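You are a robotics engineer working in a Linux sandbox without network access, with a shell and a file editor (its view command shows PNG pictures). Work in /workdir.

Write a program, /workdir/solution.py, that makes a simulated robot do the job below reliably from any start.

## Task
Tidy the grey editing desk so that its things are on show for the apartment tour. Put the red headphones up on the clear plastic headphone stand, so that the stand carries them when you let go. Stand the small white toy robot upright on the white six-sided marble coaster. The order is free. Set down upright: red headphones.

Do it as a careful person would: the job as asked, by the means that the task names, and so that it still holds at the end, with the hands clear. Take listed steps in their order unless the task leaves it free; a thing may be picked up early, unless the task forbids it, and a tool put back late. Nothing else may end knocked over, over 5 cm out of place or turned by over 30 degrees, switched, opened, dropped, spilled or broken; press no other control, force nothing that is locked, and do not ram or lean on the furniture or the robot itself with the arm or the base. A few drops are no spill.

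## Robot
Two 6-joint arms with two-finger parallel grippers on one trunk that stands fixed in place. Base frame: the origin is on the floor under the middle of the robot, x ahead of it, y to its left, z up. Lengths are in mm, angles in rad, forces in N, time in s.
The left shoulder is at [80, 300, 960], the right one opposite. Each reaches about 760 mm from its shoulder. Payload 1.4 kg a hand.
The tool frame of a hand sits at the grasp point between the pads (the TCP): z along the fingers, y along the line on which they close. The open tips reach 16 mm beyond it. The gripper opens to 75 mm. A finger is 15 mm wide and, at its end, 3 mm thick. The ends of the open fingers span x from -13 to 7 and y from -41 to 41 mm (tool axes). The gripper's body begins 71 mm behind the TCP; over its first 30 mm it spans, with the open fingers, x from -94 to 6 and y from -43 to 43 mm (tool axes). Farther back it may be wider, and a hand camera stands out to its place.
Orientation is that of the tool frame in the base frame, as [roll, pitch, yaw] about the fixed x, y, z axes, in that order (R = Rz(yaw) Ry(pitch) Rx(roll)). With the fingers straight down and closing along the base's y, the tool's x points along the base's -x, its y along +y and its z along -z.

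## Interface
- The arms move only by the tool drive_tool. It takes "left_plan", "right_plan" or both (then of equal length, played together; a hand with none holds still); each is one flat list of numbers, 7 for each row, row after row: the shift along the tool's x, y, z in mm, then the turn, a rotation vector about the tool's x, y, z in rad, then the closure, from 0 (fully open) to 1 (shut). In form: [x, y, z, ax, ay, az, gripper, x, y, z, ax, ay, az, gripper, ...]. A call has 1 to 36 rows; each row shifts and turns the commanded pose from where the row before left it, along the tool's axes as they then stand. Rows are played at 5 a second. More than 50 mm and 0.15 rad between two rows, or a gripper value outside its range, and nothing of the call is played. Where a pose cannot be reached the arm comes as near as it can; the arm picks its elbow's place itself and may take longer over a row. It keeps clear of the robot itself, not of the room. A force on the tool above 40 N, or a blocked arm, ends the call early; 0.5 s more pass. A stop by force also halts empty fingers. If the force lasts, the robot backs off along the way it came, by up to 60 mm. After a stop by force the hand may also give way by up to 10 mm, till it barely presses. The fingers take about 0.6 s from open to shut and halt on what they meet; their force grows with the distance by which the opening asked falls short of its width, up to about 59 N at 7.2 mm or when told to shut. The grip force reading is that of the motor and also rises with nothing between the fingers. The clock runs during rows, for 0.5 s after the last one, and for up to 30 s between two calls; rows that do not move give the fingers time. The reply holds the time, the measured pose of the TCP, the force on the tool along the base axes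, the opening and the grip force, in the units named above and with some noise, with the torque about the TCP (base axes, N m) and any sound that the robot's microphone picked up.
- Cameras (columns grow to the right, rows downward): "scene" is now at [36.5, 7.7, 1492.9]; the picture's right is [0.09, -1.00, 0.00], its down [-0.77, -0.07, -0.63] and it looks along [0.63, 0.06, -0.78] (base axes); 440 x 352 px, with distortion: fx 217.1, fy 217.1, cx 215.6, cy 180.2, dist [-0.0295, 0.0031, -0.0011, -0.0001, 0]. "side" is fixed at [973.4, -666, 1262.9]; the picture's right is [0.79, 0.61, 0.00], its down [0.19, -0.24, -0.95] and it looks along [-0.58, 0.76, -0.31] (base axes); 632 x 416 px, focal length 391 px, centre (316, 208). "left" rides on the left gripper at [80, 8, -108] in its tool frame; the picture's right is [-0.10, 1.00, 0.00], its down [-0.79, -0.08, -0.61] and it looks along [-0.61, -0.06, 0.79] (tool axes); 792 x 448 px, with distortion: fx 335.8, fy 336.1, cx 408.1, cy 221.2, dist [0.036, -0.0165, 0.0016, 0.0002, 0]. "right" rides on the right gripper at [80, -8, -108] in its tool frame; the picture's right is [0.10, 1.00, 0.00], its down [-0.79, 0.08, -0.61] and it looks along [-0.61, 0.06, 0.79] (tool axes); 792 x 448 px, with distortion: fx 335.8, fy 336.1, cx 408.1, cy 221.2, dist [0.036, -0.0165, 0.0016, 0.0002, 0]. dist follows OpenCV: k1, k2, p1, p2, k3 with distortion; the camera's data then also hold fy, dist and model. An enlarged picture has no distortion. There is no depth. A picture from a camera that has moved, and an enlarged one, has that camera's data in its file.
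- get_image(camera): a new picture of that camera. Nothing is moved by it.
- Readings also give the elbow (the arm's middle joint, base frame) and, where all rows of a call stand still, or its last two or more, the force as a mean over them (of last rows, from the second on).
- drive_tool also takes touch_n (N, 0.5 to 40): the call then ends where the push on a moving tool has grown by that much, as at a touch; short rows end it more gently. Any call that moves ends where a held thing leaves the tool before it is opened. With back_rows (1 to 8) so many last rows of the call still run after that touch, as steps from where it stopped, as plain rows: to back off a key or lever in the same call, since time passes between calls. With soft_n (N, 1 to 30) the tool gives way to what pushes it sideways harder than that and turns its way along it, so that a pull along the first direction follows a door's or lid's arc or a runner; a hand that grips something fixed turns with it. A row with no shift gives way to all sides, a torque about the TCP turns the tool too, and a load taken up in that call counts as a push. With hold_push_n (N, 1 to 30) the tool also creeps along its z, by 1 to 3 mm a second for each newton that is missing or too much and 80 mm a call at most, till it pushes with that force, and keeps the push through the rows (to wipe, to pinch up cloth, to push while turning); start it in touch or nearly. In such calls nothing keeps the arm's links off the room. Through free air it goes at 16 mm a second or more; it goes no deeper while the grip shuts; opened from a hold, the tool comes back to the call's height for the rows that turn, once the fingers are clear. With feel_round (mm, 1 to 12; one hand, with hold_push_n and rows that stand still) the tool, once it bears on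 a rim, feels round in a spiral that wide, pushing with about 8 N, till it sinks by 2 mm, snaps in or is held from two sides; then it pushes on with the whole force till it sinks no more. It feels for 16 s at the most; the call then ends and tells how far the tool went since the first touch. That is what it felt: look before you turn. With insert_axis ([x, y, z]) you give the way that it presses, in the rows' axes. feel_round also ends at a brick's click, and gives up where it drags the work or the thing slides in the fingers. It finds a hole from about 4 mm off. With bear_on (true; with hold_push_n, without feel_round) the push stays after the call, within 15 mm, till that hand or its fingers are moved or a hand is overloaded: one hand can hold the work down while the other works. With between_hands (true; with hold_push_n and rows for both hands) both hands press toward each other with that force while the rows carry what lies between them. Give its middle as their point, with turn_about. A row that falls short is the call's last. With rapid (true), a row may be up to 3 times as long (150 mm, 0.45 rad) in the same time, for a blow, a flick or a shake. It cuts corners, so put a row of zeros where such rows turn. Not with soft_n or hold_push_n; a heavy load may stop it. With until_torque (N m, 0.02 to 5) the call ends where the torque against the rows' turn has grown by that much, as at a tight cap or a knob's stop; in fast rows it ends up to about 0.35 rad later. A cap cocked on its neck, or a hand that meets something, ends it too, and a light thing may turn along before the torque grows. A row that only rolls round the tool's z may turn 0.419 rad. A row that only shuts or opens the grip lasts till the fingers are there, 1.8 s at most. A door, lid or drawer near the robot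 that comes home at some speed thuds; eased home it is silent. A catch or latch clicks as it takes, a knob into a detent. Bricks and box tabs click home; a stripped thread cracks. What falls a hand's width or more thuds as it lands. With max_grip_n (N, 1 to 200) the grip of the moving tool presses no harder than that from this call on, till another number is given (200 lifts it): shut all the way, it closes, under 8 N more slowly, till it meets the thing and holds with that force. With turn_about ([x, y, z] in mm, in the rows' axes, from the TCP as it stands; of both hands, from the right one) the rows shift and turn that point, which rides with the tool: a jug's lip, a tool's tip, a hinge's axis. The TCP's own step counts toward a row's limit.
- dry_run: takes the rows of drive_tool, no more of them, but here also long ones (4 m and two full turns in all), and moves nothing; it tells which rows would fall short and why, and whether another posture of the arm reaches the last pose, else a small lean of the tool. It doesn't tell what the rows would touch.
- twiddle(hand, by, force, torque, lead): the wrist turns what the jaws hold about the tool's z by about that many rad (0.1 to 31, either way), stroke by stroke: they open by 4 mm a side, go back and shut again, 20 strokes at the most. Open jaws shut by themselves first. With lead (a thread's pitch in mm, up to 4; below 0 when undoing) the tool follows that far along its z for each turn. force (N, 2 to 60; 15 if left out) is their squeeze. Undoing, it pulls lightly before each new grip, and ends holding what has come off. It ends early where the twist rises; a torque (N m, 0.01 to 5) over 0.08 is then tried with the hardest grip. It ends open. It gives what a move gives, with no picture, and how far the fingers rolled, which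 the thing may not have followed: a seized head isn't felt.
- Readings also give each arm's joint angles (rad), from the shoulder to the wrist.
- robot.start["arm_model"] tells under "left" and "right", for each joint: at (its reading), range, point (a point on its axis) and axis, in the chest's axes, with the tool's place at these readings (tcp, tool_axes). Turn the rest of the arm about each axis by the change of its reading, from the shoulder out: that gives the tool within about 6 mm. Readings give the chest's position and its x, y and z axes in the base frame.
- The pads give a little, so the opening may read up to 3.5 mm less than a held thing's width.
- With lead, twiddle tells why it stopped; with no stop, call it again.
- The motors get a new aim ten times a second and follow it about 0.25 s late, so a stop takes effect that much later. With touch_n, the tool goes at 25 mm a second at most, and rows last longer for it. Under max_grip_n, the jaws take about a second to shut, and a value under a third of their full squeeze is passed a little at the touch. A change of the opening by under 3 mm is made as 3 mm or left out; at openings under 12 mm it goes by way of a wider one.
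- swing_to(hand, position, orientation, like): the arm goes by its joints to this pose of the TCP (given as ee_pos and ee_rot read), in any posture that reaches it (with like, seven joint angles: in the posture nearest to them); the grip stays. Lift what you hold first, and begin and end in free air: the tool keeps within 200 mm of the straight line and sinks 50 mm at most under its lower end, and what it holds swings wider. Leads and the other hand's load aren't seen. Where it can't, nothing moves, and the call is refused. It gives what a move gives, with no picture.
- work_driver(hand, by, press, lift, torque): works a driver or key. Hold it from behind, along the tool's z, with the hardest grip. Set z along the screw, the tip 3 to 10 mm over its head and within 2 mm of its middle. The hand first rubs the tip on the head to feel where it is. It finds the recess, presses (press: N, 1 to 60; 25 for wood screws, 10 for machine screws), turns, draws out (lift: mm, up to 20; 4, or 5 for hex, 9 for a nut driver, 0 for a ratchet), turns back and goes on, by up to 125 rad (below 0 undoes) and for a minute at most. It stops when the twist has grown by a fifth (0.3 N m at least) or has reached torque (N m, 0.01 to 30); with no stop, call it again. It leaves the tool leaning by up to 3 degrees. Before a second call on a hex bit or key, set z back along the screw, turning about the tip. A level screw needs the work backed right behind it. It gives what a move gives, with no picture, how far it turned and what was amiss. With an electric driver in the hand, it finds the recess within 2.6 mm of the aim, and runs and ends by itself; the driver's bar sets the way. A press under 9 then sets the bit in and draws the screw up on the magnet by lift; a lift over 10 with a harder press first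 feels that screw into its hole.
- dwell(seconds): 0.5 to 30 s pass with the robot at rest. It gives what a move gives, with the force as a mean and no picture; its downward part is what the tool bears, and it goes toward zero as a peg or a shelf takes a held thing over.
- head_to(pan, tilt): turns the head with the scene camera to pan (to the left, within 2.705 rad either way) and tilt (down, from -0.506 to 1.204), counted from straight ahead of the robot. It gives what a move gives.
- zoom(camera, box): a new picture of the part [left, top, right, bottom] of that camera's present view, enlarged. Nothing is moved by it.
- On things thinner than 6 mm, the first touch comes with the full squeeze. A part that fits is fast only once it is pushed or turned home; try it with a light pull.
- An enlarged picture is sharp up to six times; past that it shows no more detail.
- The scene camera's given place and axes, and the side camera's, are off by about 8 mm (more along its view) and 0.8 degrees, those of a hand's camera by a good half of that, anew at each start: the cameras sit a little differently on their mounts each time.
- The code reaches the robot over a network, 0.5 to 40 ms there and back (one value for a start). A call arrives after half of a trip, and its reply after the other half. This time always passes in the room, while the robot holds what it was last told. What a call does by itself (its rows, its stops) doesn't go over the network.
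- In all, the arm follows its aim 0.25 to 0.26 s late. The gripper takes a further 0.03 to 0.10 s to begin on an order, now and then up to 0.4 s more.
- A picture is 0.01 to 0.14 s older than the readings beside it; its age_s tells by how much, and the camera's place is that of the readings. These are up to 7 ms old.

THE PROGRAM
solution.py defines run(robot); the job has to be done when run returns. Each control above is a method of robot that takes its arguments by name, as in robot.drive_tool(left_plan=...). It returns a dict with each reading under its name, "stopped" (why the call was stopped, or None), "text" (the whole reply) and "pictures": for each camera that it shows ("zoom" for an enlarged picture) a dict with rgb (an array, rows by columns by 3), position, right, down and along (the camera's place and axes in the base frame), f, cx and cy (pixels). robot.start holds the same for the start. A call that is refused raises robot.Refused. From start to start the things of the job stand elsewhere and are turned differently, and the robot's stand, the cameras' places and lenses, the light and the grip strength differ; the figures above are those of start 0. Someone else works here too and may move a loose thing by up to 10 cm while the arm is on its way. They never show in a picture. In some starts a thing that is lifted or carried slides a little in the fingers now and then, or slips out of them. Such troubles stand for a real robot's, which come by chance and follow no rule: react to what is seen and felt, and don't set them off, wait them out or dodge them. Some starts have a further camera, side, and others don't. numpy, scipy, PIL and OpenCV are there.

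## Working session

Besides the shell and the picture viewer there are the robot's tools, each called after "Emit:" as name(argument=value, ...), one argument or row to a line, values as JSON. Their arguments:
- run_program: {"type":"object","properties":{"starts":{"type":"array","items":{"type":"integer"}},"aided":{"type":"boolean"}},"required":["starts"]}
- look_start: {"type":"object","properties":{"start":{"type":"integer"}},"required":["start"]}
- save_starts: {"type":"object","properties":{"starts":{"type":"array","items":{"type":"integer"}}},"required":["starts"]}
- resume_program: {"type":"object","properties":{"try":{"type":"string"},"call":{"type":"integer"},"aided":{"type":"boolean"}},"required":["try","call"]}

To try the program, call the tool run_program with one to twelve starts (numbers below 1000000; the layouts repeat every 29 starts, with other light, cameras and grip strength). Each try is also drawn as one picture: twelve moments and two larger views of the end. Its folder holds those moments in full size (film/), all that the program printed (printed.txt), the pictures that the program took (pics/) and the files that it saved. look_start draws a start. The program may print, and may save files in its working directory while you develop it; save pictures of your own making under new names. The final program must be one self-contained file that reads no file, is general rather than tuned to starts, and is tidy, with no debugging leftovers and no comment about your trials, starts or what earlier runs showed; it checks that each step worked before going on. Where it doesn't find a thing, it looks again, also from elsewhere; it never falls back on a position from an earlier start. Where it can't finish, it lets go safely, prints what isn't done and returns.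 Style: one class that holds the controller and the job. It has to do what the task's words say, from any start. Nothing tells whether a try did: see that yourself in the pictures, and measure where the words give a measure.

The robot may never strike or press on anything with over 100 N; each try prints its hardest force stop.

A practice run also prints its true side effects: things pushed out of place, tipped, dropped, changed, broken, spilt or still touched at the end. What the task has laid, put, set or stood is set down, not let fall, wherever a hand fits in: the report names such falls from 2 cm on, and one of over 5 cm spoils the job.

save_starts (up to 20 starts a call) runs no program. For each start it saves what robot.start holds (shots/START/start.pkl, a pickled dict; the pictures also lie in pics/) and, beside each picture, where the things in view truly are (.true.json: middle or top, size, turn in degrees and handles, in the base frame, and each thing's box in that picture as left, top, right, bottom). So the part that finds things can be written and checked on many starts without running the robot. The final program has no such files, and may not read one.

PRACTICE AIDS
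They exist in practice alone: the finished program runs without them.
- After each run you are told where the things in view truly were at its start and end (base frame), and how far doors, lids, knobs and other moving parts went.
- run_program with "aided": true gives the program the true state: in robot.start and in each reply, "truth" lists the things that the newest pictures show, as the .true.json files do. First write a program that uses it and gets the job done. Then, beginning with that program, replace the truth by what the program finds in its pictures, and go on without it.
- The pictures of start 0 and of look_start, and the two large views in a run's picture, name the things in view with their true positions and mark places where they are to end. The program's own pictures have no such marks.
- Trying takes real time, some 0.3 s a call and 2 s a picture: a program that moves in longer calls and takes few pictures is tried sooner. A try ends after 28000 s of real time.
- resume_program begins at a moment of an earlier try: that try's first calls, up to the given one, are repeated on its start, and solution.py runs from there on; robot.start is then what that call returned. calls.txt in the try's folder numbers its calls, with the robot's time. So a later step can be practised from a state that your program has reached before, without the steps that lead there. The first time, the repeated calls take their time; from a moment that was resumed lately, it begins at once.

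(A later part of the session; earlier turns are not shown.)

```bash
cd /workdir && cat src/c_vision.py src/d_arm.py
```

```text
# ---------------------------------------------------------------- seeing
# How each look stands out from what lies beside it, in (brightness, redness, blueness):
# the weights of a step of known sign and those of a step of either sign. Where two looks
# meet, the later one in this table decides.
LOOKS = {
    "plain": ((0, 0, 0), (1, 2, 0)),
    "white": ((0, 0, 0), (1, 1, 0)),
    "band": ((-0.2, 1, 0), (0.8, 1.5, 0)),
    "shell": ((0, 2, 0), (0.5, 0, 0)),
    "clear": ((0.3, 4, 0), (0.6, 0, 0)),
    "bright": ((1, 0, 0), (0, 0, 0)),
    "black": ((-1, 0, 0), (0, 0, 0)),
    "slate": ((-0.6, -2, 0), (0.3, 0, 0)),
    "cushion": ((0, 1.5, 0), (0, 0, 0)),
    "recess": ((0, 0, 0), (1, 0, 0)),
}
SIGNED, EITHER = np.array(list(LOOKS.values()), np.float32).transpose(1, 0, 2)
RANK = {look: rank for rank, look in enumerate(LOOKS)}
CONTRAST = 0.08


def as_view(picture):
    """A picture without distortion, in brightness and colour channels, with its camera."""
    rgb, f = picture["rgb"], picture["f"]
    centre = np.array([picture["cx"], picture["cy"]]) - 0.5
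    if picture.get("dist") is not None:
        lens = np.array([[f, 0, centre[0]], [0, picture.get("fy", f), centre[1]], [0, 0, 1]])
        ideal = np.array([[f, 0, centre[0]], [0, f, centre[1]], [0, 0, 1]])
        maps = cv2.initUndistortRectifyMap(lens, np.array(picture["dist"], float), None, ideal,
                                           rgb.shape[1::-1], cv2.CV_32FC1)
        rgb = cv2.remap(rgb, *maps, cv2.INTER_LINEAR, borderMode=cv2.BORDER_REPLICATE)
    r, g, b = cv2.split(np.log(cv2.GaussianBlur(rgb.astype(np.float32), (0, 0), 0.7) + 25))
    axes = np.array([picture[k] for k in ("right", "down", "along")], float).T
    return {"image": cv2.merge([(r + g + b) / 3, r - g, b - g]), "f": f, "centre": centre,
            "camera": pose(picture["position"], Rotation.from_matrix(axes).as_matrix()),
            "open": np.ones(rgb.shape[:2], np.uint8)}


def project(view, T, points):
    q = apply(inverse(view["camera"]) @ T, points)
    return view["centre"] + view["f"] * q[..., :2] / np.maximum(q[..., 2:], 1.0)


def covered(view, shape, T, margin):
    """The view with what this shape may hide left out; the margin is in pixels."""
    mask = view["open"].copy()
    for points, *_ in shape:
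        if apply(inverse(view["camera"]) @ T, points)[:, 2].min() > 5:
            hull = cv2.convexHull(project(view, T, points).round().astype(np.int32))
            cv2.fillConvexPoly(mask, hull, 0)
            cv2.polylines(mask, [hull], True, 0, int(2 * margin + 1))
    return dict(view, open=mask)


def in_sight(view, pixels):
    u, v = np.moveaxis(pixels.round().astype(int), -1, 0)
    rows, columns = view["open"].shape
    inside = (u > 2) & (v > 2) & (u < columns - 3) & (v < rows - 3)
    return inside & (view["open"][v.clip(0, rows - 1), u.clip(0, columns - 1)] > 0)


def first_met(shape, T, view, pixels, boxes):
    """For each pixel the number of the part that its ray meets first, or -1."""
    camera = inverse(T) @ view["camera"]
    rays = np.c_[(pixels - view["centre"]) / view["f"], np.ones(len(pixels))] @ camera[:3, :3].T
    depth, met = np.full(len(rays), np.inf), np.full(len(rays), -1)
    for number, ((_, planes, *_), (low, high)) in enumerate(zip(shape, boxes)):
        near = np.flatnonzero(((pixels >= low) & (pixels <= high)).all(1))
        slope = rays[near] @ planes[:, :3].T + 1e-12
        reach = -(planes[:, :3] @ camera[:3, 3] + planes[:, 3]) / slope
        enter = np.where(slope < 0, reach, 0).max(1)
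        hit = (enter < np.where(slope > 0, reach, np.inf).min(1)) & (enter < depth[near])
        depth[near[hit]], met[near[hit]] = enter[hit], number
    return met


def outline(shape, T, view, count):
    """About so many points on the edges that a shape shows: their places on it, their
    normals in the picture and the ranks of the looks that tell them."""
    sides, boxes, size = [], [], np.array(view["open"].shape[::-1])
    for number, (points, *_) in enumerate(shape):
        pixels = project(view, T, points)
        boxes.append((pixels.min(0), pixels.max(0)))
        a = cv2.convexHull(pixels.astype(np.float32), returnPoints=False)[:, 0]
        b = np.roll(a, -1)
        near = pixels.clip(-0.25 * size, 1.25 * size)
        sides.append(np.c_[points[a], points[b], pixels[b] - pixels[a], np.full(len(a), number), near[b] - near[a]])
    sides = np.concatenate(sides)
    length = np.linalg.norm(sides[:, 9:], axis=1) + 1e-9
    ends = np.cumsum(length)
    along = (np.arange(2 * count) + 0.5) * ends[-1] / (2 * count)
    side = np.searchsorted(ends, along)
    share = ((ends[side] - along) / length[side])[:, None]
    places = share * sides[side, :3] + (1 - share) * sides[side, 3:6]
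    normals = sides[side][:, [7, 6]] * (1, -1)
    normals /= np.linalg.norm(normals, axis=1)[:, None] + 1e-9
    pixels = project(view, T, places)
    probes = np.r_[pixels - 0.3 * normals, pixels + 1.5 * normals]
    inner, outer = first_met(shape, T, view, probes, boxes).reshape(2, -1)
    groups = np.array([p[3] for p in shape] + [None], object)
    ranks = np.array([RANK[p[2]] for p in shape] + [-1])
    shown = (inner == sides[side, 8]) & (groups[inner] != groups[outer])
    normals[ranks[outer] > ranks[inner]] *= -1
    return places[shown], normals[shown], np.maximum(ranks[inner], ranks[outer])[shown]


def strength(step, signed, either):
    return np.maximum(0, (step * signed).sum(-1) + np.sqrt(((step * either) ** 2).sum(-1)))


def edges_across(view, pixels, normals, ranks, reach):
    """The edges met along each normal: how far out they lie and how sure they are."""
    out = np.arange(-reach - 2, reach + 3)
    line = pixels[:, None] + out[:, None] * normals[:, None]
    beside = (normals[:, ::-1] * (1, -1))[:, None]
    profile = sum(cv2.remap(view["image"], (line + k * beside).astype(np.float32), None,
                            cv2.INTER_LINEAR, borderMode=cv2.BORDER_REPLICATE)
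                  for k in (-2.4, -1.2, 0, 1.2, 2.4)) / 5
    step = strength(profile[:, :-2] - profile[:, 2:], SIGNED[ranks, None], EITHER[ranks, None])
    before, peak, after = step[:, :-2], step[:, 1:-1], step[:, 2:]
    is_peak = (peak > before) & (peak >= after) & in_sight(view, line[:, 2:-2])
    fine = 0.5 * (after - before) / np.maximum(2 * peak - before - after, 1e-6)
    sure = peak ** 2 / (peak ** 2 + CONTRAST ** 2) * np.sqrt(peak / (peak.max(1)[:, None] + 1e-6))
    return out[2:-2] + fine * is_peak, sure * is_peak


def leverage(view, T, places, normals):
    """How many pixels each edge point moves along its normal for a small move of the shape."""
    q = apply(inverse(view["camera"]) @ T, places)
    way = np.c_[normals, -(normals * q[:, :2]).sum(1) / q[:, 2]] * view["f"] / q[:, 2:]
    way = way @ view["camera"][:3, :3].T
    return np.c_[way, np.cross(places @ T[:3, :3].T, way)]


def fit(shape, start, view, spread, reach=10, expected=None, count=300):
    """Moves a shape till its edges lie on those of the picture. The spread (x, y, z in mm, then
    degrees about them) tells how far it may be from the expected pose. Gives the pose and the
    share of its edges that are borne out."""
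    T, expected = start, start if expected is None else expected
    stiffness = np.diag(1 / np.r_[spread[:3], np.radians(spread[3:])] ** 2)
    for width in [reach * 0.65 ** k for k in range(12) if reach * 0.65 ** k > 2.2] + [2.0, 2.0]:
        places, normals, ranks = outline(shape, T, view, count)
        pixels = project(view, T, places)
        seen = in_sight(view, pixels)
        if seen.sum() < 15:
            return T, 0.0
        out, sure = edges_across(view, pixels[seen], normals[seen], ranks[seen], int(1.5 * width + 1))
        lever = leverage(view, T, places[seen], normals[seen])
        step, blur = np.zeros(6), 0.6 * width
        for _ in range(5):
            match = sure * np.exp(-0.5 * ((out - (lever @ step)[:, None]) / blur) ** 2)
            total = match.sum(1) + 1e-9
            weight = total / (total + 0.3) / blur ** 2 * 100 / len(places)
            step = np.linalg.solve((lever.T * weight) @ lever + stiffness,
                                   lever.T @ (weight * (match * out).sum(1) / total)
                                   + stiffness @ difference(expected, T))
        T = moved(T, step)
    return T, float(match.max(1).sum() / (seen.sum() + 0.15 * (~seen).sum() + 5))


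def reduced(view, factor):
    size = dict(dsize=None, fx=1 / factor, fy=1 / factor)
    return dict(view, image=cv2.resize(view["image"], interpolation=cv2.INTER_AREA, **size),
                open=cv2.resize(view["open"], interpolation=cv2.INTER_NEAREST, **size),
                f=view["f"] / factor, centre=(view["centre"] + 0.5) / factor - 0.5)


def edge_maps(view, rank):
    """For 16 directions of the normal, how sure each pixel is to lie near such an edge."""
    across, down = (cv2.Sobel(view["image"], cv2.CV_32F, *d) / -4 for d in ((1, 0), (0, 1)))
    ways = ring(0, X[:2], Y[:2]).astype(np.float32)
    step = np.array([strength(c * across + s * down, SIGNED[rank], EITHER[rank]) for c, s in ways])
    sure = step ** 2 / (step ** 2 + 2 * CONTRAST ** 2) * (step > 0.9 * step.max(0))
    near = (cv2.GaussianBlur(cv2.dilate(m, np.ones((3, 3))), (0, 0), 0.8) for m in sure)
    return np.array([np.pad(np.where(view["open"], m - 0.6 * cv2.blur(m, (15, 15)), 0.1), 1)
                     for m in near])


def search(shape, view, guesses, spread, factor=2, tries=6, count=100):
    """Tries each guess, a pose with an array of shifts, then fits the most promising ones.
    Gives the best pose and the share of its edges that are borne out."""
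    small, maps, found = reduced(view, factor), {}, []
    to_camera, (rows, columns) = inverse(view["camera"]), small["open"].shape
    left, top = (small["centre"] + 1.5).astype(np.float32)
    for T, shifts in guesses:
        if not len(shifts):
            continue
        places, normals, ranks = outline(shape, shifted(T, shifts.mean(0)), small, count)
        ways = np.round(np.arctan2(normals[:, 1], normals[:, 0]) * 8 / np.pi).astype(int) % 16
        x, y, z = (apply(to_camera @ T, places).astype(np.float32).T[:, :, None]
                   + (shifts @ to_camera[:3, :3].T).astype(np.float32).T[:, None])
        scale = np.float32(small["f"]) / np.maximum(z, 1)
        u = np.clip(x * scale + left, 0, columns + 1).astype(np.int32)
        v = np.clip(y * scale + top, 0, rows + 1).astype(np.int32)
        cells = (ways[:, None] * (rows + 2) + v) * (columns + 2) + u
        score = np.zeros(len(shifts))
        for rank in np.unique(ranks):
            if rank not in maps:
                maps[rank] = edge_maps(small, rank)
            score += maps[rank].take(cells[ranks == rank]).sum(0) / len(ranks)
        found.append((score.max(), shifted(T, shifts[score.argmax()])))
    found.sort(key=lambda entry: -entry[0])
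    fits = [fit(shape, T, view, spread, 3.5 * factor, count=3 * count) for _, T in found[:tries]]
    return max(fits, key=lambda entry: entry[1], default=(None, 0.0))


def lattice(a, b, radius, step):
    """Shifts over a disc that is spanned by the directions a and b."""
    i, j = np.mgrid[-radius:radius + 1e-6:step, -radius:radius + 1e-6:step].reshape(2, -1, 1)
    return (i * a + j * b)[np.hypot(i, j)[:, 0] <= radius + 0.3 * step]
# ---------------------------------------------------------------- the arms
SIDES = {"left": 1, "right": -1}
JOINTS = [0, 1, 3, 4, 5, 6]
OPEN = 75.0
STRAIGHT = 0.17    # the least bend of the elbow (rad)
TRUNK = [part(span((-150, 160), (-400, 400), (0, 990)), "plain")]


def as_arm(model, chest, side):
    axes = np.array(model["axis"], float)[JOINTS] @ chest[:3, :3].T
    axes /= np.linalg.norm(axes, axis=1)[:, None]
    points = apply(chest, model["point"])[JOINTS]
    tool = chest @ pose(model["tcp"], Rotation.from_matrix(np.array(model["tool_axes"]).T).as_matrix())
    wrist = points[4] + axes[4] * (axes[4] @ (points[5] - points[4]))
    arm = {"at": np.array(model["at"])[JOINTS], "range": np.array(model["range"])[JOINTS].T,
           "points": points, "axes": axes, "tool": tool, "side": side,
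           "wrist": apply(inverse(tool), wrist),
           "shoulder": (np.hypot(*(points[1] - points[0])[:2]), points[1, 2] - points[0, 2]),
           "links": np.linalg.norm(np.diff([*points[1:4], wrist], axis=0), axis=1)}
    arm["bends"] = bends(arm, tool)
    arm["senses"] = np.sign(bends(arm, forward(arm, arm["at"] + 0.1)[0]) - arm["bends"])
    return arm


def forward(arm, q):
    """The tool's pose at these joint angles, and each joint's point and axis."""
    R, t, points, axes = np.eye(3), np.zeros(3), [], []
    for point, axis, angle in zip(arm["points"], arm["axes"], q - arm["at"]):
        points.append(R @ point + t)
        axes.append(R @ axis)
        R = R @ cv2.Rodrigues(axis * angle)[0]
        t = points[-1] - R @ point
    return pose(t, R) @ arm["tool"], np.array(points), np.array(axes)


def bends(arm, T):
    """The arm's swing, its three pitches, and the hand's sway and roll for a tool pose."""
    x, y, z = T[:3, :3] @ arm["wrist"] + T[:3, 3] - arm["points"][0]
    swing = math.atan2(y, x)
    c, s = math.cos(swing), math.sin(swing)
    across = c * T[1, :3] - s * T[0, :3]
    pitch = math.atan2(-T[2, 2], c * T[0, 2] + s * T[1, 2])
    upper, fore, short = arm["links"]
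    out = math.hypot(x, y) - arm["shoulder"][0] - short * math.cos(pitch)
    up = z - arm["shoulder"][1] + short * math.sin(pitch)
    fold = (out ** 2 + up ** 2 - upper ** 2 - fore ** 2) / (2 * upper * fore)
    fold = min(max(fold, -1), math.cos(STRAIGHT))
    elbow = math.acos(fold)
    shoulder = -math.atan2(up, out) - math.atan2(fore * math.sin(elbow), upper + fore * fold)
    return np.array([swing, shoulder, elbow, math.remainder(pitch - shoulder - elbow, math.tau),
                     math.atan2(across[2], math.hypot(*across[:2])), math.atan2(across[0], across[1])])


def solve(arm, T, spare):
    """The joint angles for a tool pose, with so much to spare (rad) at each limit, or None."""
    bent = bends(arm, T)
    if bent[2] < STRAIGHT + 0.01 + 1.4 * spare or abs(bent[4]) > 1.3 - spare:
        return None
    q = arm["at"] + arm["senses"] * (bent - arm["bends"])
    return q if (q > arm["range"][0] + spare).all() and (q < arm["range"][1] - spare).all() else None


def within_reach(arm, T):
    """This tool pose, or else one near it that the joints allow."""
    if solve(arm, T, 0.02) is not None:
        return T
    q = arm["at"] + arm["senses"] * (bends(arm, T) - arm["bends"])
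    return forward(arm, q.clip(arm["range"][0] + 0.02, arm["range"][1] - 0.02))[0]


def strain(arm, T, q):
    """A cost that grows as the arm stretches out and as its joints near their limits."""
    _, _, elbow, _, sway, _ = bends(arm, T)
    spare = np.minimum(q - arm["range"][0], arm["range"][1] - q)
    return (np.maximum(0, 1 - spare / 0.45) ** 2).sum() * 3 + 12 * max(0, 0.75 - elbow) ** 2 + sway ** 2


def hand_balls(T, gap, side):
    """Balls (x, y, z, radius) that cover a hand at T; the six at the fingers' ends come first."""
    finger = [(0, 2, 8, 2), (-7, 4, -10, 11), (-14, 8, -28, 19), (-6, 11, -52, 16),
              (-40, 11, -52, 18), (-75, 11, -54, 17), (-85, 18, -48, 8), (1, 18, -48, 8)]
    balls = [(x, s * (y + gap / 2), z, r) for x, y, z, r in finger for s in (1, -1)]
    balls += [(x, y, -78, 22) for x in (-13, -44, -75) for y in (-24, 24)]
    balls += [(-43, 0, -110, 33), (-43, 0, -150, 34)]
    balls += [(x, 8 * side, -108, r) for x, r in ((5, 8), (25, 8), (45, 8), (80, 18))]
    balls = np.array(balls, float)
    return np.c_[apply(T, balls[:, :3]), balls[:, 3]]


def forearm(arm, q, T):
    """The wrist, the way to its motor, the bend before it and the elbow, for a hand that is seen at T."""
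    tool, points, axes = forward(arm, q)
    points = points + (T - tool)[:3, 3]
    return points[4], arm["side"] * axes[4], points[3], points[2]


def arm_balls(arm, q, T, gap):
    """Balls that cover the hand at T, and then the forearm."""
    wrist, motor, bend, elbow = forearm(arm, q, T)
    links = [(wrist, 38), (wrist + 25 * motor, 38), ((wrist + bend) / 2, 42)]
    links += [(bend + k / 6 * (elbow - bend), 45) for k in range(7)]
    return np.r_[hand_balls(T, gap, arm["side"]), [(*p, r) for p, r in links]]


def gripper_shape(gap):
    """Convex parts that cover the fingers, their slides and the gripper's body in a picture."""
    slides = [(block((-42, side * (gap / 2 + 12), -54), (98, 24, 24)),) for side in (1, -1)]
    return fingers_shape(gap) + slides + [(block((-44, 0, -72), (100, 86, 30)),)]


def arm_shape(arm, q, T, gap):
    """Convex parts, in the base frame, that cover the hand at T and the forearm in a picture."""
    wrist, motor, bend, elbow = forearm(arm, q, T)
    parts = [p[0] for p in gripper_shape(gap)] + [
        drum((-43, 0, -80), (-43, 0, -175), 31 * X, 31 * Y), block((30, 8 * arm["side"], -108), (90, 10, 10)),
        block((80, 8 * arm["side"], -108), (30, 24, 30), 8)]
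    parts = [apply(T, p) for p in parts]
    for a, b, size in ((wrist, wrist + 22 * motor, 72), (wrist, bend, 76), (bend, elbow, 86)):
        parts.append(np.r_[block(a, [size] * 3, size / 2.5), block(b, [size] * 3, size / 2.5)])
    return [(p,) for p in parts]


def as_obstacles(placed):
    """The face planes of all parts of these (shape, pose) pairs, and where each part's begin."""
    planes = [p[1] @ inverse(T) for shape, T in placed for p in shape]
    return np.concatenate(planes).astype(np.float32), np.cumsum([0] + [len(p) for p in planes[:-1]])


def clearance(balls, obstacles):
    planes, starts = obstacles
    heights = balls[:, :3].astype(np.float32) @ planes[:, :3].T + planes[:, 3]
    return float((np.maximum.reduceat(heights, starts, axis=1).min(1) - balls[:, 3]).min())


def surface_balls(name, T):
    """Points spread over a thing at this pose, as balls without a radius."""
    return np.c_[apply(T, SURFACES[name]), np.zeros(len(SURFACES[name]))]


def surface(shape):
    """Points about a finger's width apart on the faces of a shape."""
    points = []
    for corners, planes, *_ in shape:
        middles = np.r_[corners, ((corners[:, None] + corners) / 2).reshape(-1, 3)]
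        points.append(middles[(middles @ planes[:, :3].T + planes[:, 3]).max(1) > -0.5])
    points = np.concatenate(points)
    return points[np.unique(np.floor(points / 12), axis=0, return_index=True)[1]]


def hidden_share(eye, points, balls):
    """The share of these points that the balls hide from an eye."""
    rays, centres = points - eye, balls[:, :3] - eye
    along = rays @ centres.T / np.linalg.norm(rays, axis=1)[:, None]
    return ((centres ** 2).sum(1) - along ** 2 < balls[:, 3] ** 2).any(1).mean()


SURFACES = {name: surface(SHAPES[name]) for name in ("headphones", "toy")}


def headphones_grasps():
    """Ways to take the band by its edges: (cost, tool pose on the thing, opening it leaves).
    Fingers that slant toward the band's top leave room for the cups to droop."""
    itself = as_obstacles([(SHAPES["headphones"], pose())])
    for side, (place, angle, cost), pitch, roll in itertools.product(
            (-1, 1), (((85, 0, 48), 72, 0), ((69, 0, 75), 48, 2)), (0, 15, -15, 30, -30, 45, -45), (0, 180)):
        axes = turn(Y, side * (angle - 90)) @ pointing(-90, pitch) @ turn(Z, roll)
        grasp = pose(np.multiply(place, (side, 1, 1)), axes)
        if clearance(hand_balls(grasp, OPEN, 0)[6:], itself) > 10:
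            yield cost + abs(pitch + 15) / 8 + roll / 90, grasp, 30


def toy_grasps():
    """Ways to take the toy squarely by its head."""
    for azimuth, width, extra in ((90, 53, 0), (270, 53, 0.5), (0, 41, 1.5), (180, 41, 1.5)):
        for pitch, roll in itertools.product((25, 20, 15, 30, 40, 50, 65, 0), (0, 180)):
            axes = pointing(azimuth, pitch) @ turn(Z, roll)
            yield extra + abs(pitch - 25) / 12 + roll / 90, pose(27 * Z - 4 * axes[:, 2], axes), width


def rough_toy_grasps():
    """Ways to take a fallen toy, by its head or legs and askew, that only do to bring it into the open."""
    itself, points = as_obstacles([(SHAPES["toy"], pose())]), SURFACES["toy"]
    for azimuth, skew, pitch, roll, (height, cost) in itertools.product(
            (0, 30, 90, 150, 180, 210, 270, 330), (0, 15, -15, 30, -30, 45, -45), range(-60, 76, 15), (0, 180),
            ((27, 5), (-35, 7))):
        axes = turn(Z, azimuth) @ turn(X, skew) @ pointing(0, pitch) @ turn(Z, roll)
        grasp = pose(height * Z - 4 * axes[:, 2], axes)
        balls = hand_balls(grasp, OPEN, 0)
        x, y, z = apply(inverse(grasp), points).T
        taken = y[(abs(x) < 10) & (abs(z) < 16)]
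        if abs(taken).max() < 33 and clearance(balls[:6], itself) > 0 and clearance(balls[6:], itself) > 3:
            yield cost + (skew / 20) ** 2 + (azimuth % 90 > 0), grasp, np.ptp(taken)


GRASPS = {"headphones": list(headphones_grasps()), "toy": list(toy_grasps())}
ROUGH_GRASPS = {"headphones": [], "toy": list(rough_toy_grasps())}
```

```bash
cd /workdir && sed -n 1,400p src/e_controller.py
```

```text
# ---------------------------------------------------------------- the job
BASES = {"headphones": "stand", "toy": "coaster"}
SQUEEZE = {"headphones": 200, "toy": 30}
RELEASE_GAP = {"headphones": 56, "toy": OPEN}
FACES = {"headphones": [pose()], "toy": [pose(), pose(axes=turn(Z, 180))]}    # turns that look much alike
HEAD_TURNS = [(-0.1, 0.85), (0.15, 0.8), (-0.3, 0.95)]
PARKS = {"left": pose((330, 330, 980), pointing(5, 60)), "right": pose((335, -295, 970), pointing(0, 60))}
LOOKOUTS = {"right": pose((380, -220, 1030), pointing(40, 70)), "left": pose((350, 150, 1040), pointing(0, 70))}
HUNG = 25       # the middle of the hung headphones above that of the stand
STOOD = 53.5    # the middle of the standing toy above that of the coaster
LIFTS = 28, 55, 85    # the heights at which the band may pass over the stand's plate
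CROWN, SLOT = 95 * Z, -95 * Z    # on the headphones: under the band's top, and between the cups
# Points on or under each thing that the head camera should see at the end, and how much that counts.
WATCHED = {"headphones": (SURFACES["headphones"], 12), "toy": (ring(-STOOD * Z, 54 * X, 54 * Y, 24), 4)}
FIRM, LOOSE, IN_HAND = (20, 20, 2, 1.5, 1.5, 10), (15, 15, 10, 8, 8, 10), (6, 6, 6, 4, 4, 4)
FAINT, SEEN, PLAIN = 0.4, 0.55, 0.7    # shares of its edges by which a thing is likely, seen, beyond doubt


class DeskTidier:
    """Hangs the headphones on their stand and stands the toy on its coaster.

    All poses are in the frame of the head camera, levelled by the furniture. A step that does not
    work out raises RuntimeError; the job then gets its hands clear, looks again and starts anew."""

    def __init__(self, robot):
        self.robot, self.reading = robot, robot.start
        chest = pose(robot.start["chest position"], np.array(robot.start["chest axes"]).T)
        self.arms = {hand: as_arm(robot.start["arm_model"][hand], chest, side) for hand, side in SIDES.items()}
        self.aim = {hand: self.read(hand) for hand in SIDES}
        self.closure = dict.fromkeys(SIDES, 0.0)
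        self.lean = {hand: pose() for hand in SIDES}
        self.bias = np.zeros(3)
        self.mounts = {camera: (pose(), 0.0) for camera in ("scene", *SIDES)}
        self.scene = self.room = None
        self.things = {}
        self.hand = self.held = self.grip = None
        self.is_base_seen = False
        self.meant, self.mishaps = pose(), []

    # ------------------------------------------------------------ readings

    def call(self, control, **arguments):
        try:
            reply = getattr(self.robot, control)(**arguments)
        except self.robot.Refused as refusal:
            raise RuntimeError(f"{control} was refused: {refusal}") from refusal
        if "left_ee_pos" in reply:
            self.reading = reply
        return reply

    def read(self, hand):
        axes = Rotation.from_euler("xyz", self.reading[hand + "_ee_rot"]).as_matrix()
        return pose(self.reading[hand + "_ee_pos"], axes)

    def as_seen(self, hand, T):
        """A pose as the motors read it, put right by what the cameras have shown."""
        return shifted(T @ self.lean[hand], self.bias)

    def tool(self, hand):
        return self.as_seen(hand, self.read(hand))

    def as_read(self, hand, T):
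        return shifted(T, -self.bias) @ inverse(self.lean[hand])

    def joints(self, hand):
        return np.array(self.reading[hand + "_joint angles"])[JOINTS]

    def gap(self, hand):
        return self.reading[hand + "_finger_gap"]

    def load(self):
        return self.tool(self.hand) @ self.grip

    def arm_parts(self, hand):
        return arm_shape(self.arms[hand], self.joints(hand), self.tool(hand), self.gap(hand))

    # ------------------------------------------------------------ moving

    def drive(self, hand, poses, relax=False, **options):
        """Plays a row for each pose. The command keeps the lead over the soft arm that it has now;
        with relax, that lead fades out."""
        aims, lead = [self.aim[hand]], difference(self.aim[hand], self.read(hand))
        for k, T in enumerate(poses):
            aim = moved(self.as_read(hand, T), lead * (max(0, 0.75 - k / 4) if relax else 1))
            aims += path_through([aims[-1], within_reach(self.arms[hand], aim)], spacing=38)[1:]
        steps = [difference(inverse(A) @ B, pose()) for A, B in zip(aims, aims[1:])]
        for first in range(0, len(steps), 36):
            rows = [float(v) for step in steps[first:first + 36] for v in (*step, self.closure[hand])]
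            reply = self.call("drive_tool", **{hand + "_plan": rows}, **options)
            short = re.search(r"out of reach.*?row (\d+)", reply["text"])
            played = int(short[1]) if short else len(rows) // 7
            self.aim[hand] = self.read(hand) if reply["stopped"] else aims[first + played]
            if self.held and (self.gap(self.hand) < 4 or "left the tool" in reply["text"]):
                name, self.held = self.held, None
                raise RuntimeError(f"the {name} slipped out of the fingers")
            if reply["stopped"] or played < len(rows) // 7:
                raise RuntimeError(f"the {hand} arm was stopped: {reply['stopped'] or 'out of reach'}")
            if np.linalg.norm(reply[hand + "_moment"]) > 1.2:
                raise RuntimeError(f"the {hand} hand has met something")

    def pivot(self):
        return pose(self.grip[:3, 3]) if self.held else pose()

    def glide(self, hand, goal, speed=15, relax=False):
        self.drive(hand, paced(path_through([self.tool(hand), goal], self.pivot()), speed), relax)

    def settle(self, hand, goal, tolerance, speed=15):
        """Goes straight to a pose and makes up for sag and friction. Gives the distance left."""
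        for _ in range(4):
            self.glide(hand, goal, speed)
            left = np.linalg.norm(((self.tool(hand) - goal) @ self.pivot())[:3, 3])
            if left < tolerance:
                break
        return left

    def set_fingers(self, hand, closure, **options):
        self.closure[hand] = closure
        self.drive(hand, [self.tool(hand)] * 4, **options)

    def placed(self, *without):
        return [(SHAPES[name], T) for name, T in self.things.items() if name not in without]

    def obstacles(self, hand, without=None):
        other = [part(p, "plain") for p, in self.arm_parts(next(h for h in SIDES if h != hand))]
        fixed = [(FURNITURE + FARTHER_FURNITURE, self.room), (TRUNK, pose(self.bias)), (other, pose())]
        return as_obstacles(self.placed(without) + fixed)

    def room_at(self, hand, T, obstacles):
        """How far the arm and its load keep from the obstacles; minus infinity if out of reach."""
        q = solve(self.arms[hand], self.as_read(hand, T), 0.02)
        if q is None:
            return -np.inf
        balls = arm_balls(self.arms[hand], q, T, self.gap(hand))
        if self.held:
            balls = np.r_[balls, surface_balls(self.held, T @ self.grip)]
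        return clearance(balls, obstacles)

    def detours(self, hand, start, goal):
        """Lists of poses from start to goal, the short ones that keep a load low over the desk first."""
        arm, chance, found = self.arms[hand], np.random.default_rng(0), []
        first, last = self.joints(hand), solve(arm, self.as_read(hand, goal), 0)
        for k in range(400):
            size, vias = 10 + k / 3, []
            for share in ((0.5,), (0.3, 0.7))[k % 2]:
                T = between(start, goal, share, self.pivot())
                if k % 4 > 1 and last is not None:
                    T = self.as_seen(hand, forward(arm, first + share * (last - first))[0])
                vias.append(moved(T, chance.normal(0, 1, 6) * size / (1, 1, 1, 350, 350, 350)))
            _, depth, height = apply(inverse(self.room), [(T @ self.pivot())[:3, 3] for T in vias]).T
            risk = height.max() / 2 + 2 * max(0, DESK_FRONT + 90 - depth.min())
            found.append((milestones([start, *vias, goal])[-1] + bool(self.held) * risk, [start, *vias, goal]))
        return [poses for _, poses in cheapest_first(found)]

    def route(self, hand, goal):
        """A free path to a pose. It may begin and end near things, as long as it draws away."""
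        start, obstacles = self.tool(hand), self.obstacles(hand)
        first, last = (self.room_at(hand, T, obstacles) - 3 for T in (start, goal))

        def is_free(poses, margin):
            if any(self.room_at(hand, T, obstacles) < min(margin, first, last) for T in poses[1:-1]):
                return False
            path = path_through(poses, self.pivot())
            along = milestones(path)
            needed = np.minimum(max(first, -10) + 0.2 * along, last + 0.2 * (along[-1] - along))
            return all(self.room_at(hand, path[k], obstacles) > min(margin, needed[k])
                       for k in sorted(range(1, len(path)), key=lambda k: k % 4))

        if last > -3 and is_free([start, goal], 25):
            return path_through([start, goal], self.pivot())
        for margin, poses in itertools.product((25, 12), self.detours(hand, start, goal) if last > -3 else ()):
            if is_free(poses, margin):
                return path_through(poses, self.pivot())
        raise RuntimeError(f"the {hand} arm finds no free way")

    def travel(self, hand, goal):
        self.drive(hand, paced(self.route(hand, goal), 32), relax=True)
        if apart(self.tool(hand), goal) > 45:
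            self.aim[hand] = self.read(hand)
            raise RuntimeError(f"the {hand} arm did not arrive")

    # ------------------------------------------------------------ looking

    def scene_view(self, points=None):
        """A view from the head without the arms, enlarged round these points if any are given."""
        if points is None:
            picture = self.call("get_image", camera="scene")["pictures"]["scene"]
        else:
            pixels, size = project(self.scene, pose(), points), np.array(self.scene["open"].shape[::-1])
            half = np.clip(np.ptp(pixels, axis=0) / 2 + 8, size / 12, size / 2)
            middle = np.clip((pixels.min(0) + pixels.max(0)) / 2, half, size - half)
            box = [int(v) for v in (*(middle - half), *(middle + half))]
            picture = self.call("zoom", camera="scene", box=box)["pictures"]["zoom"]
        view = as_view(picture)
        view["camera"] = view["camera"] @ self.mounts["scene"][0]
        for hand in SIDES:
            view = covered(view, self.arm_parts(hand), pose(), view["f"] / 80)
        return view

    def close_view(self, *placed):
        return self.scene_view(np.concatenate([apply(T, p[0]) for name, T in placed for p in SHAPES[name]]))

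    def hand_view(self, hand):
        """A view from a hand. The open fingers in it show how the camera sits on its mount."""
        view = as_view(self.call("get_image", camera=hand)["pictures"][hand])
        given = inverse(self.read(hand)) @ view["camera"]
        if self.gap(hand) > OPEN - 5:
            upper = dict(view, camera=given, open=view["open"] * (np.arange(len(view["open"])) < 320)[:, None])
            guesses = [(pose(z * Z), lattice(X, Y, 12, 1.5)) for z in (-6, -2, 2, 6)]
            fingers, score = search(fingers_shape(self.gap(hand)), upper, guesses, (4, 4, 4, 0.5, 0.5, 0.5), 3)
            if score > max(0.5, self.mounts[hand][1]):
                self.mounts[hand] = inverse(given) @ inverse(fingers) @ given, score
        view["camera"] = self.tool(hand) @ given @ self.mounts[hand][0]
        return covered(view, gripper_shape(self.gap(hand)), self.tool(hand), 5)

    def find_room(self):
        """Finds the desk and the monitor on it, and levels the head camera by them."""
        guesses = [(pose(axes=turn(Z, a)), lattice(X, Y, 180, 8)) for a in np.arange(-63, -26, 1.5)]
        for pan, nod in HEAD_TURNS:
            self.call("head_to", pan=pan, tilt=nod)
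            view = self.scene_view()
            found, score = search(FURNITURE, view, guesses, (30, 30, 12, 1, 1, 3), 1, 4, 500)
            if score > 0.5:
                self.room = pose((*found[:2, 3], 0), turn(Z, heading(found[:3, 0])))
                self.scene = dict(view, camera=self.room @ inverse(found) @ view["camera"])
                self.mounts["scene"] = inverse(view["camera"]) @ self.scene["camera"], score
                return
        raise RuntimeError("the desk can't be made out")

    def grounded(self, name, points):
        """These points, put down on what lies under them."""
        x, y, _ = apply(inverse(self.room), points).T
        level = np.where((y > RISER_FRONT) & (x < RISER_END), RISER, DESK)
        level[np.hypot(x - FOOT_MIDDLE[0], y - FOOT_MIDDLE[1]) < FOOT_RADIUS] = FOOT
        if name == "toy" and "coaster" in self.things:
            level[np.linalg.norm(points[:, :2] - self.things["coaster"][:2, 3], axis=1) < 52] = DESK + 11
        return np.c_[points[:, :2], level]

    def rested(self, name, T):
        """The resting pose that is close to this pose, or None."""
        for axes, height, _ in RESTS[name]:
            up, place = T[:3, :3] @ axes[2], self.grounded(name, T[None, :3, 3])[0] + height * Z
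            if up[2] > math.cos(math.radians(9)) and abs(place[2] - T[2, 3]) < 22:
                return pose(place, Rotation.from_rotvec(np.cross(up, Z)).as_matrix() @ T[:3, :3])
        return None

    def without_others(self, view, name, near=None):
        """The view with the other things left out; if a place is given, only those in front of it."""
        placed = {**self.things, **({self.held: self.load()} if self.held else {})}
        eye = view["camera"][:3, 3]
        for other in set(BASES) & set(placed) - {name}:
            if near is None or np.linalg.norm(placed[other][:3, 3] - eye) < np.linalg.norm(near - eye) + 60:
                view = covered(view, SHAPES[other], placed[other], view["f"] / 250)
        return view

    def seek(self, name, view, patches):
        """Looks for a thing over some patches of spots, first in the likeliest ways to lie."""
        def guesses(rests):
            return [(pose(height * Z, turn(Z, yaw) @ axes), spots)
                    for axes, height, yaws in rests for yaw in yaws for spots in patches]

        rests = RESTS[name]
        rounds = [(guesses(rests[:1]), FIRM), (guesses(rests[1:]), FIRM)]
        if name == "headphones" and "stand" in self.things:
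            hook = self.things["stand"][:3, 3] + HUNG * Z
            rounds.append(([(pose(hook, turn(Z, heading(hook) + yaw)), lattice(X, Y, 24, 4))
                            for yaw in range(0, 181, 6)], LOOSE))
        if name in LEANS:
            rounds.append((guesses(rests[:1] + LEANS[name]), LOOSE))
        best = None, 0.0
        for tried, spread in rounds:
            T, score = search(SHAPES[name], view, tried, spread, count=70)
            if score > best[1] + 0.04 * (spread is LOOSE):
                best = T, score
            if best[1] > PLAIN:
                break
        return best

    def confirm(self, name, near, view=None):
        """Looks closely for a thing near a pose, and notes where it is if it's there."""
        view = self.without_others(view or self.close_view((name, near)), name, near[:3, 3])
        rested = self.rested(name, near)
        T, score = fit(SHAPES[name], *((near, view, LOOSE) if rested is None else (rested, view, FIRM)))
        if score < PLAIN or name == "toy":
            other = self.seek(name, view, [self.grounded(name, near[:3, 3] + lattice(X, Y, 24, 3))])
            if other[1] > score + 0.02:
                T, score = other
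        if score > SEEN:
            self.things[name] = T
        return score > SEEN

    def outlooks(self):
        """Views of the desk: all of it, its parts, and then from the hands."""
        for xs in ((100, DESK_END), (-60, 300), (200, 550), (450, DESK_END)):
            yield self.scene_view(apply(self.room, span(xs, (DESK_FRONT, 640), (DESK, RISER + 60))))
        for hand in () if self.held else LOOKOUTS:
            with contextlib.suppress(RuntimeError):
                self.travel(hand, self.as_seen(hand, LOOKOUTS[hand]))
                view = self.hand_view(hand)
                self.clear_hands()
                yield view

    def locate(self, name):
        """Finds a thing where it was last seen, or else anywhere on the desk."""
        if name in self.things and self.confirm(name, self.things[name]):
            return
        self.things.pop(name, None)
        grid = np.mgrid[-60:DESK_END:5, DESK_FRONT:700:5, 0:1].reshape(3, -1).T
        spots = self.grounded(name, apply(self.room, grid))
        for view in self.outlooks():
            shown = spots[in_sight(view, project(view, pose(), spots + 30 * Z))]
            T, score = self.seek(name, self.without_others(view, name), np.array_split(shown, 3))
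            if score > FAINT and self.confirm(name, T):
                return
            if score > PLAIN:
                self.things[name] = T
                return
        raise RuntimeError(f"the {name} can't be found")

    def sight(self, hand, name, doubt, trust):
        """Sees a thing from a hand, up to doubt (mm) from its known place. What it is off by goes to
        put the hand's pose right if it is less than trust. Tells whether that was so."""
        view, known = self.hand_view(hand), self.things[name]
        heights = range(-42, 43, 7) if doubt > 20 else (-5, 0, 5)
        guesses = [(shifted(turned(known @ face, Z, yaw, known[:3, 3]), z * Z), lattice(X, Y, doubt, 3))
                   for face in FACES[name] for yaw in (-14, -7, 0, 7, 14) for z in heights]
        T, score = search(SHAPES[name], view, guesses, (15, 15, 15, 4, 4, 6), 3, 10)
        if score < FAINT or abs(T[2, 3] - known[2, 3]) > heights[-1] + 15:
            raise RuntimeError(f"the hand's camera misses the {name}")
        stayed, in_hand = np.linalg.norm((T - known)[:2, 3]) < trust, inverse(self.tool(hand)) @ T
        rested = self.rested(name, pose((*(known if stayed else T)[:2, 3], known[2, 3]), T[:3, :3]))
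        if rested is not None:
            lean = self.lean[hand] @ pose(axes=(in_hand @ inverse(rested) @ self.tool(hand))[:3, :3].T)
            is_steady = rested[2, :3] @ RESTS[name][0][0][2] > 0.99
            if is_steady and Rotation.from_matrix(lean[:3, :3]).magnitude() < 0.16:
                self.lean[hand] = lean
            self.bias += (rested - self.tool(hand) @ in_hand)[:3, 3] * (stayed, stayed, 1)
        self.things[name] = self.tool(hand) @ in_hand
        return stayed

    def check_grip(self, view):
        """Measures how the held thing sits in the fingers: it may have slid, swung or twisted in them."""
        tool, load = self.tool(self.hand), self.load()
        x, y, z, middle = tool[:3].T
        if self.held == "toy":
            view, factor, shifts = self.hand_view(self.hand), 4, lattice(x, z, 26, 2)
        else:
            factor, shifts = 2, lattice(*view["camera"][:3, :2].T, 32, 4)
        swung = [turned(load, y, angle, middle) for angle in range(-48, 49, 6)]
        twisted = (turned(T, axis, angle, middle)
                   for T in swung[2:-2:2] for axis in (x, z) for angle in (-36, -24, -12, 12, 24, 36))
        best = fit(SHAPES[self.held], load, view, IN_HAND, 5)
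        for poses in (swung, twisted):
            found = search(SHAPES[self.held], view, [(T, shifts) for T in poses], IN_HAND, factor)
            best = found if found[1] > best[1] + 0.04 else best
            if best[1] > SEEN:
                break
        if best[1] < FAINT:
            raise RuntimeError(f"the {self.held} can't be made out in the hand")
        self.grip = inverse(tool) @ best[0]

    def watch(self):
        """Looks again at the held thing and at its base. Gives how far either has shifted."""
        base = BASES[self.held]
        grip, stood = self.grip, self.things[base]
        view = self.close_view((base, stood), *[(self.held, self.load())] * (self.held == "headphones"))
        self.check_grip(view)
        self.is_base_seen = self.confirm(base, stood, view)
        if not self.is_base_seen:
            view = self.without_others(view, base, stood[:3, 3])
            if in_sight(view, project(view, stood, outline(SHAPES[base], stood, view, 100)[0])).mean() > 0.45:
                raise RuntimeError(f"the {base} is gone from its place")
        return max(apart(grip, self.grip) / 2, np.linalg.norm((self.things[base] - stood)[:3, 3]))

    def hidden(self, points, hand, T, load=np.zeros((0, 4))):
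        """The share of these points that an arm with its hand at T hides from the head camera."""
        arm = self.arms[hand]
        balls = np.r_[arm_balls(arm, solve(arm, self.as_read(hand, T), 0), T, 30), load]
        return hidden_share(self.scene["camera"][:3, 3], points, balls)

    def look_for_base(self):
        """Takes the held thing out of the head camera's way, over the desk, and finds its base again."""
        hand, base, places = self.hand, BASES[self.held], []
        around, obstacles = self.things[base][:3, 3] + lattice(X, Y, 100, 25), self.obstacles(hand)
        for shift in lattice(X, Y, 360, 40):
            T = shifted(self.tool(hand), shift)
            load = surface_balls(self.held, T @ self.grip)
            if self.room_at(hand, T, obstacles) > 15:
                brink = max(0, DESK_FRONT + 40 - apply(inverse(self.room), load[:, :3])[:, 1].min())
                hidden = self.hidden(around, hand, T, load + (0, 0, 0, 10))
                places.append((np.linalg.norm(shift) + 4 * brink + 600 * hidden, T))
        if places:
            self.travel(hand, cheapest_first(places)[0][1])
        self.locate(base)

    # ------------------------------------------------------------ planning

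    def reaches(self, hand, T):
        return solve(self.arms[hand], self.as_read(hand, T), 0.07) is not None

    def effort(self, hand, poses, gaps, obstacles):
```

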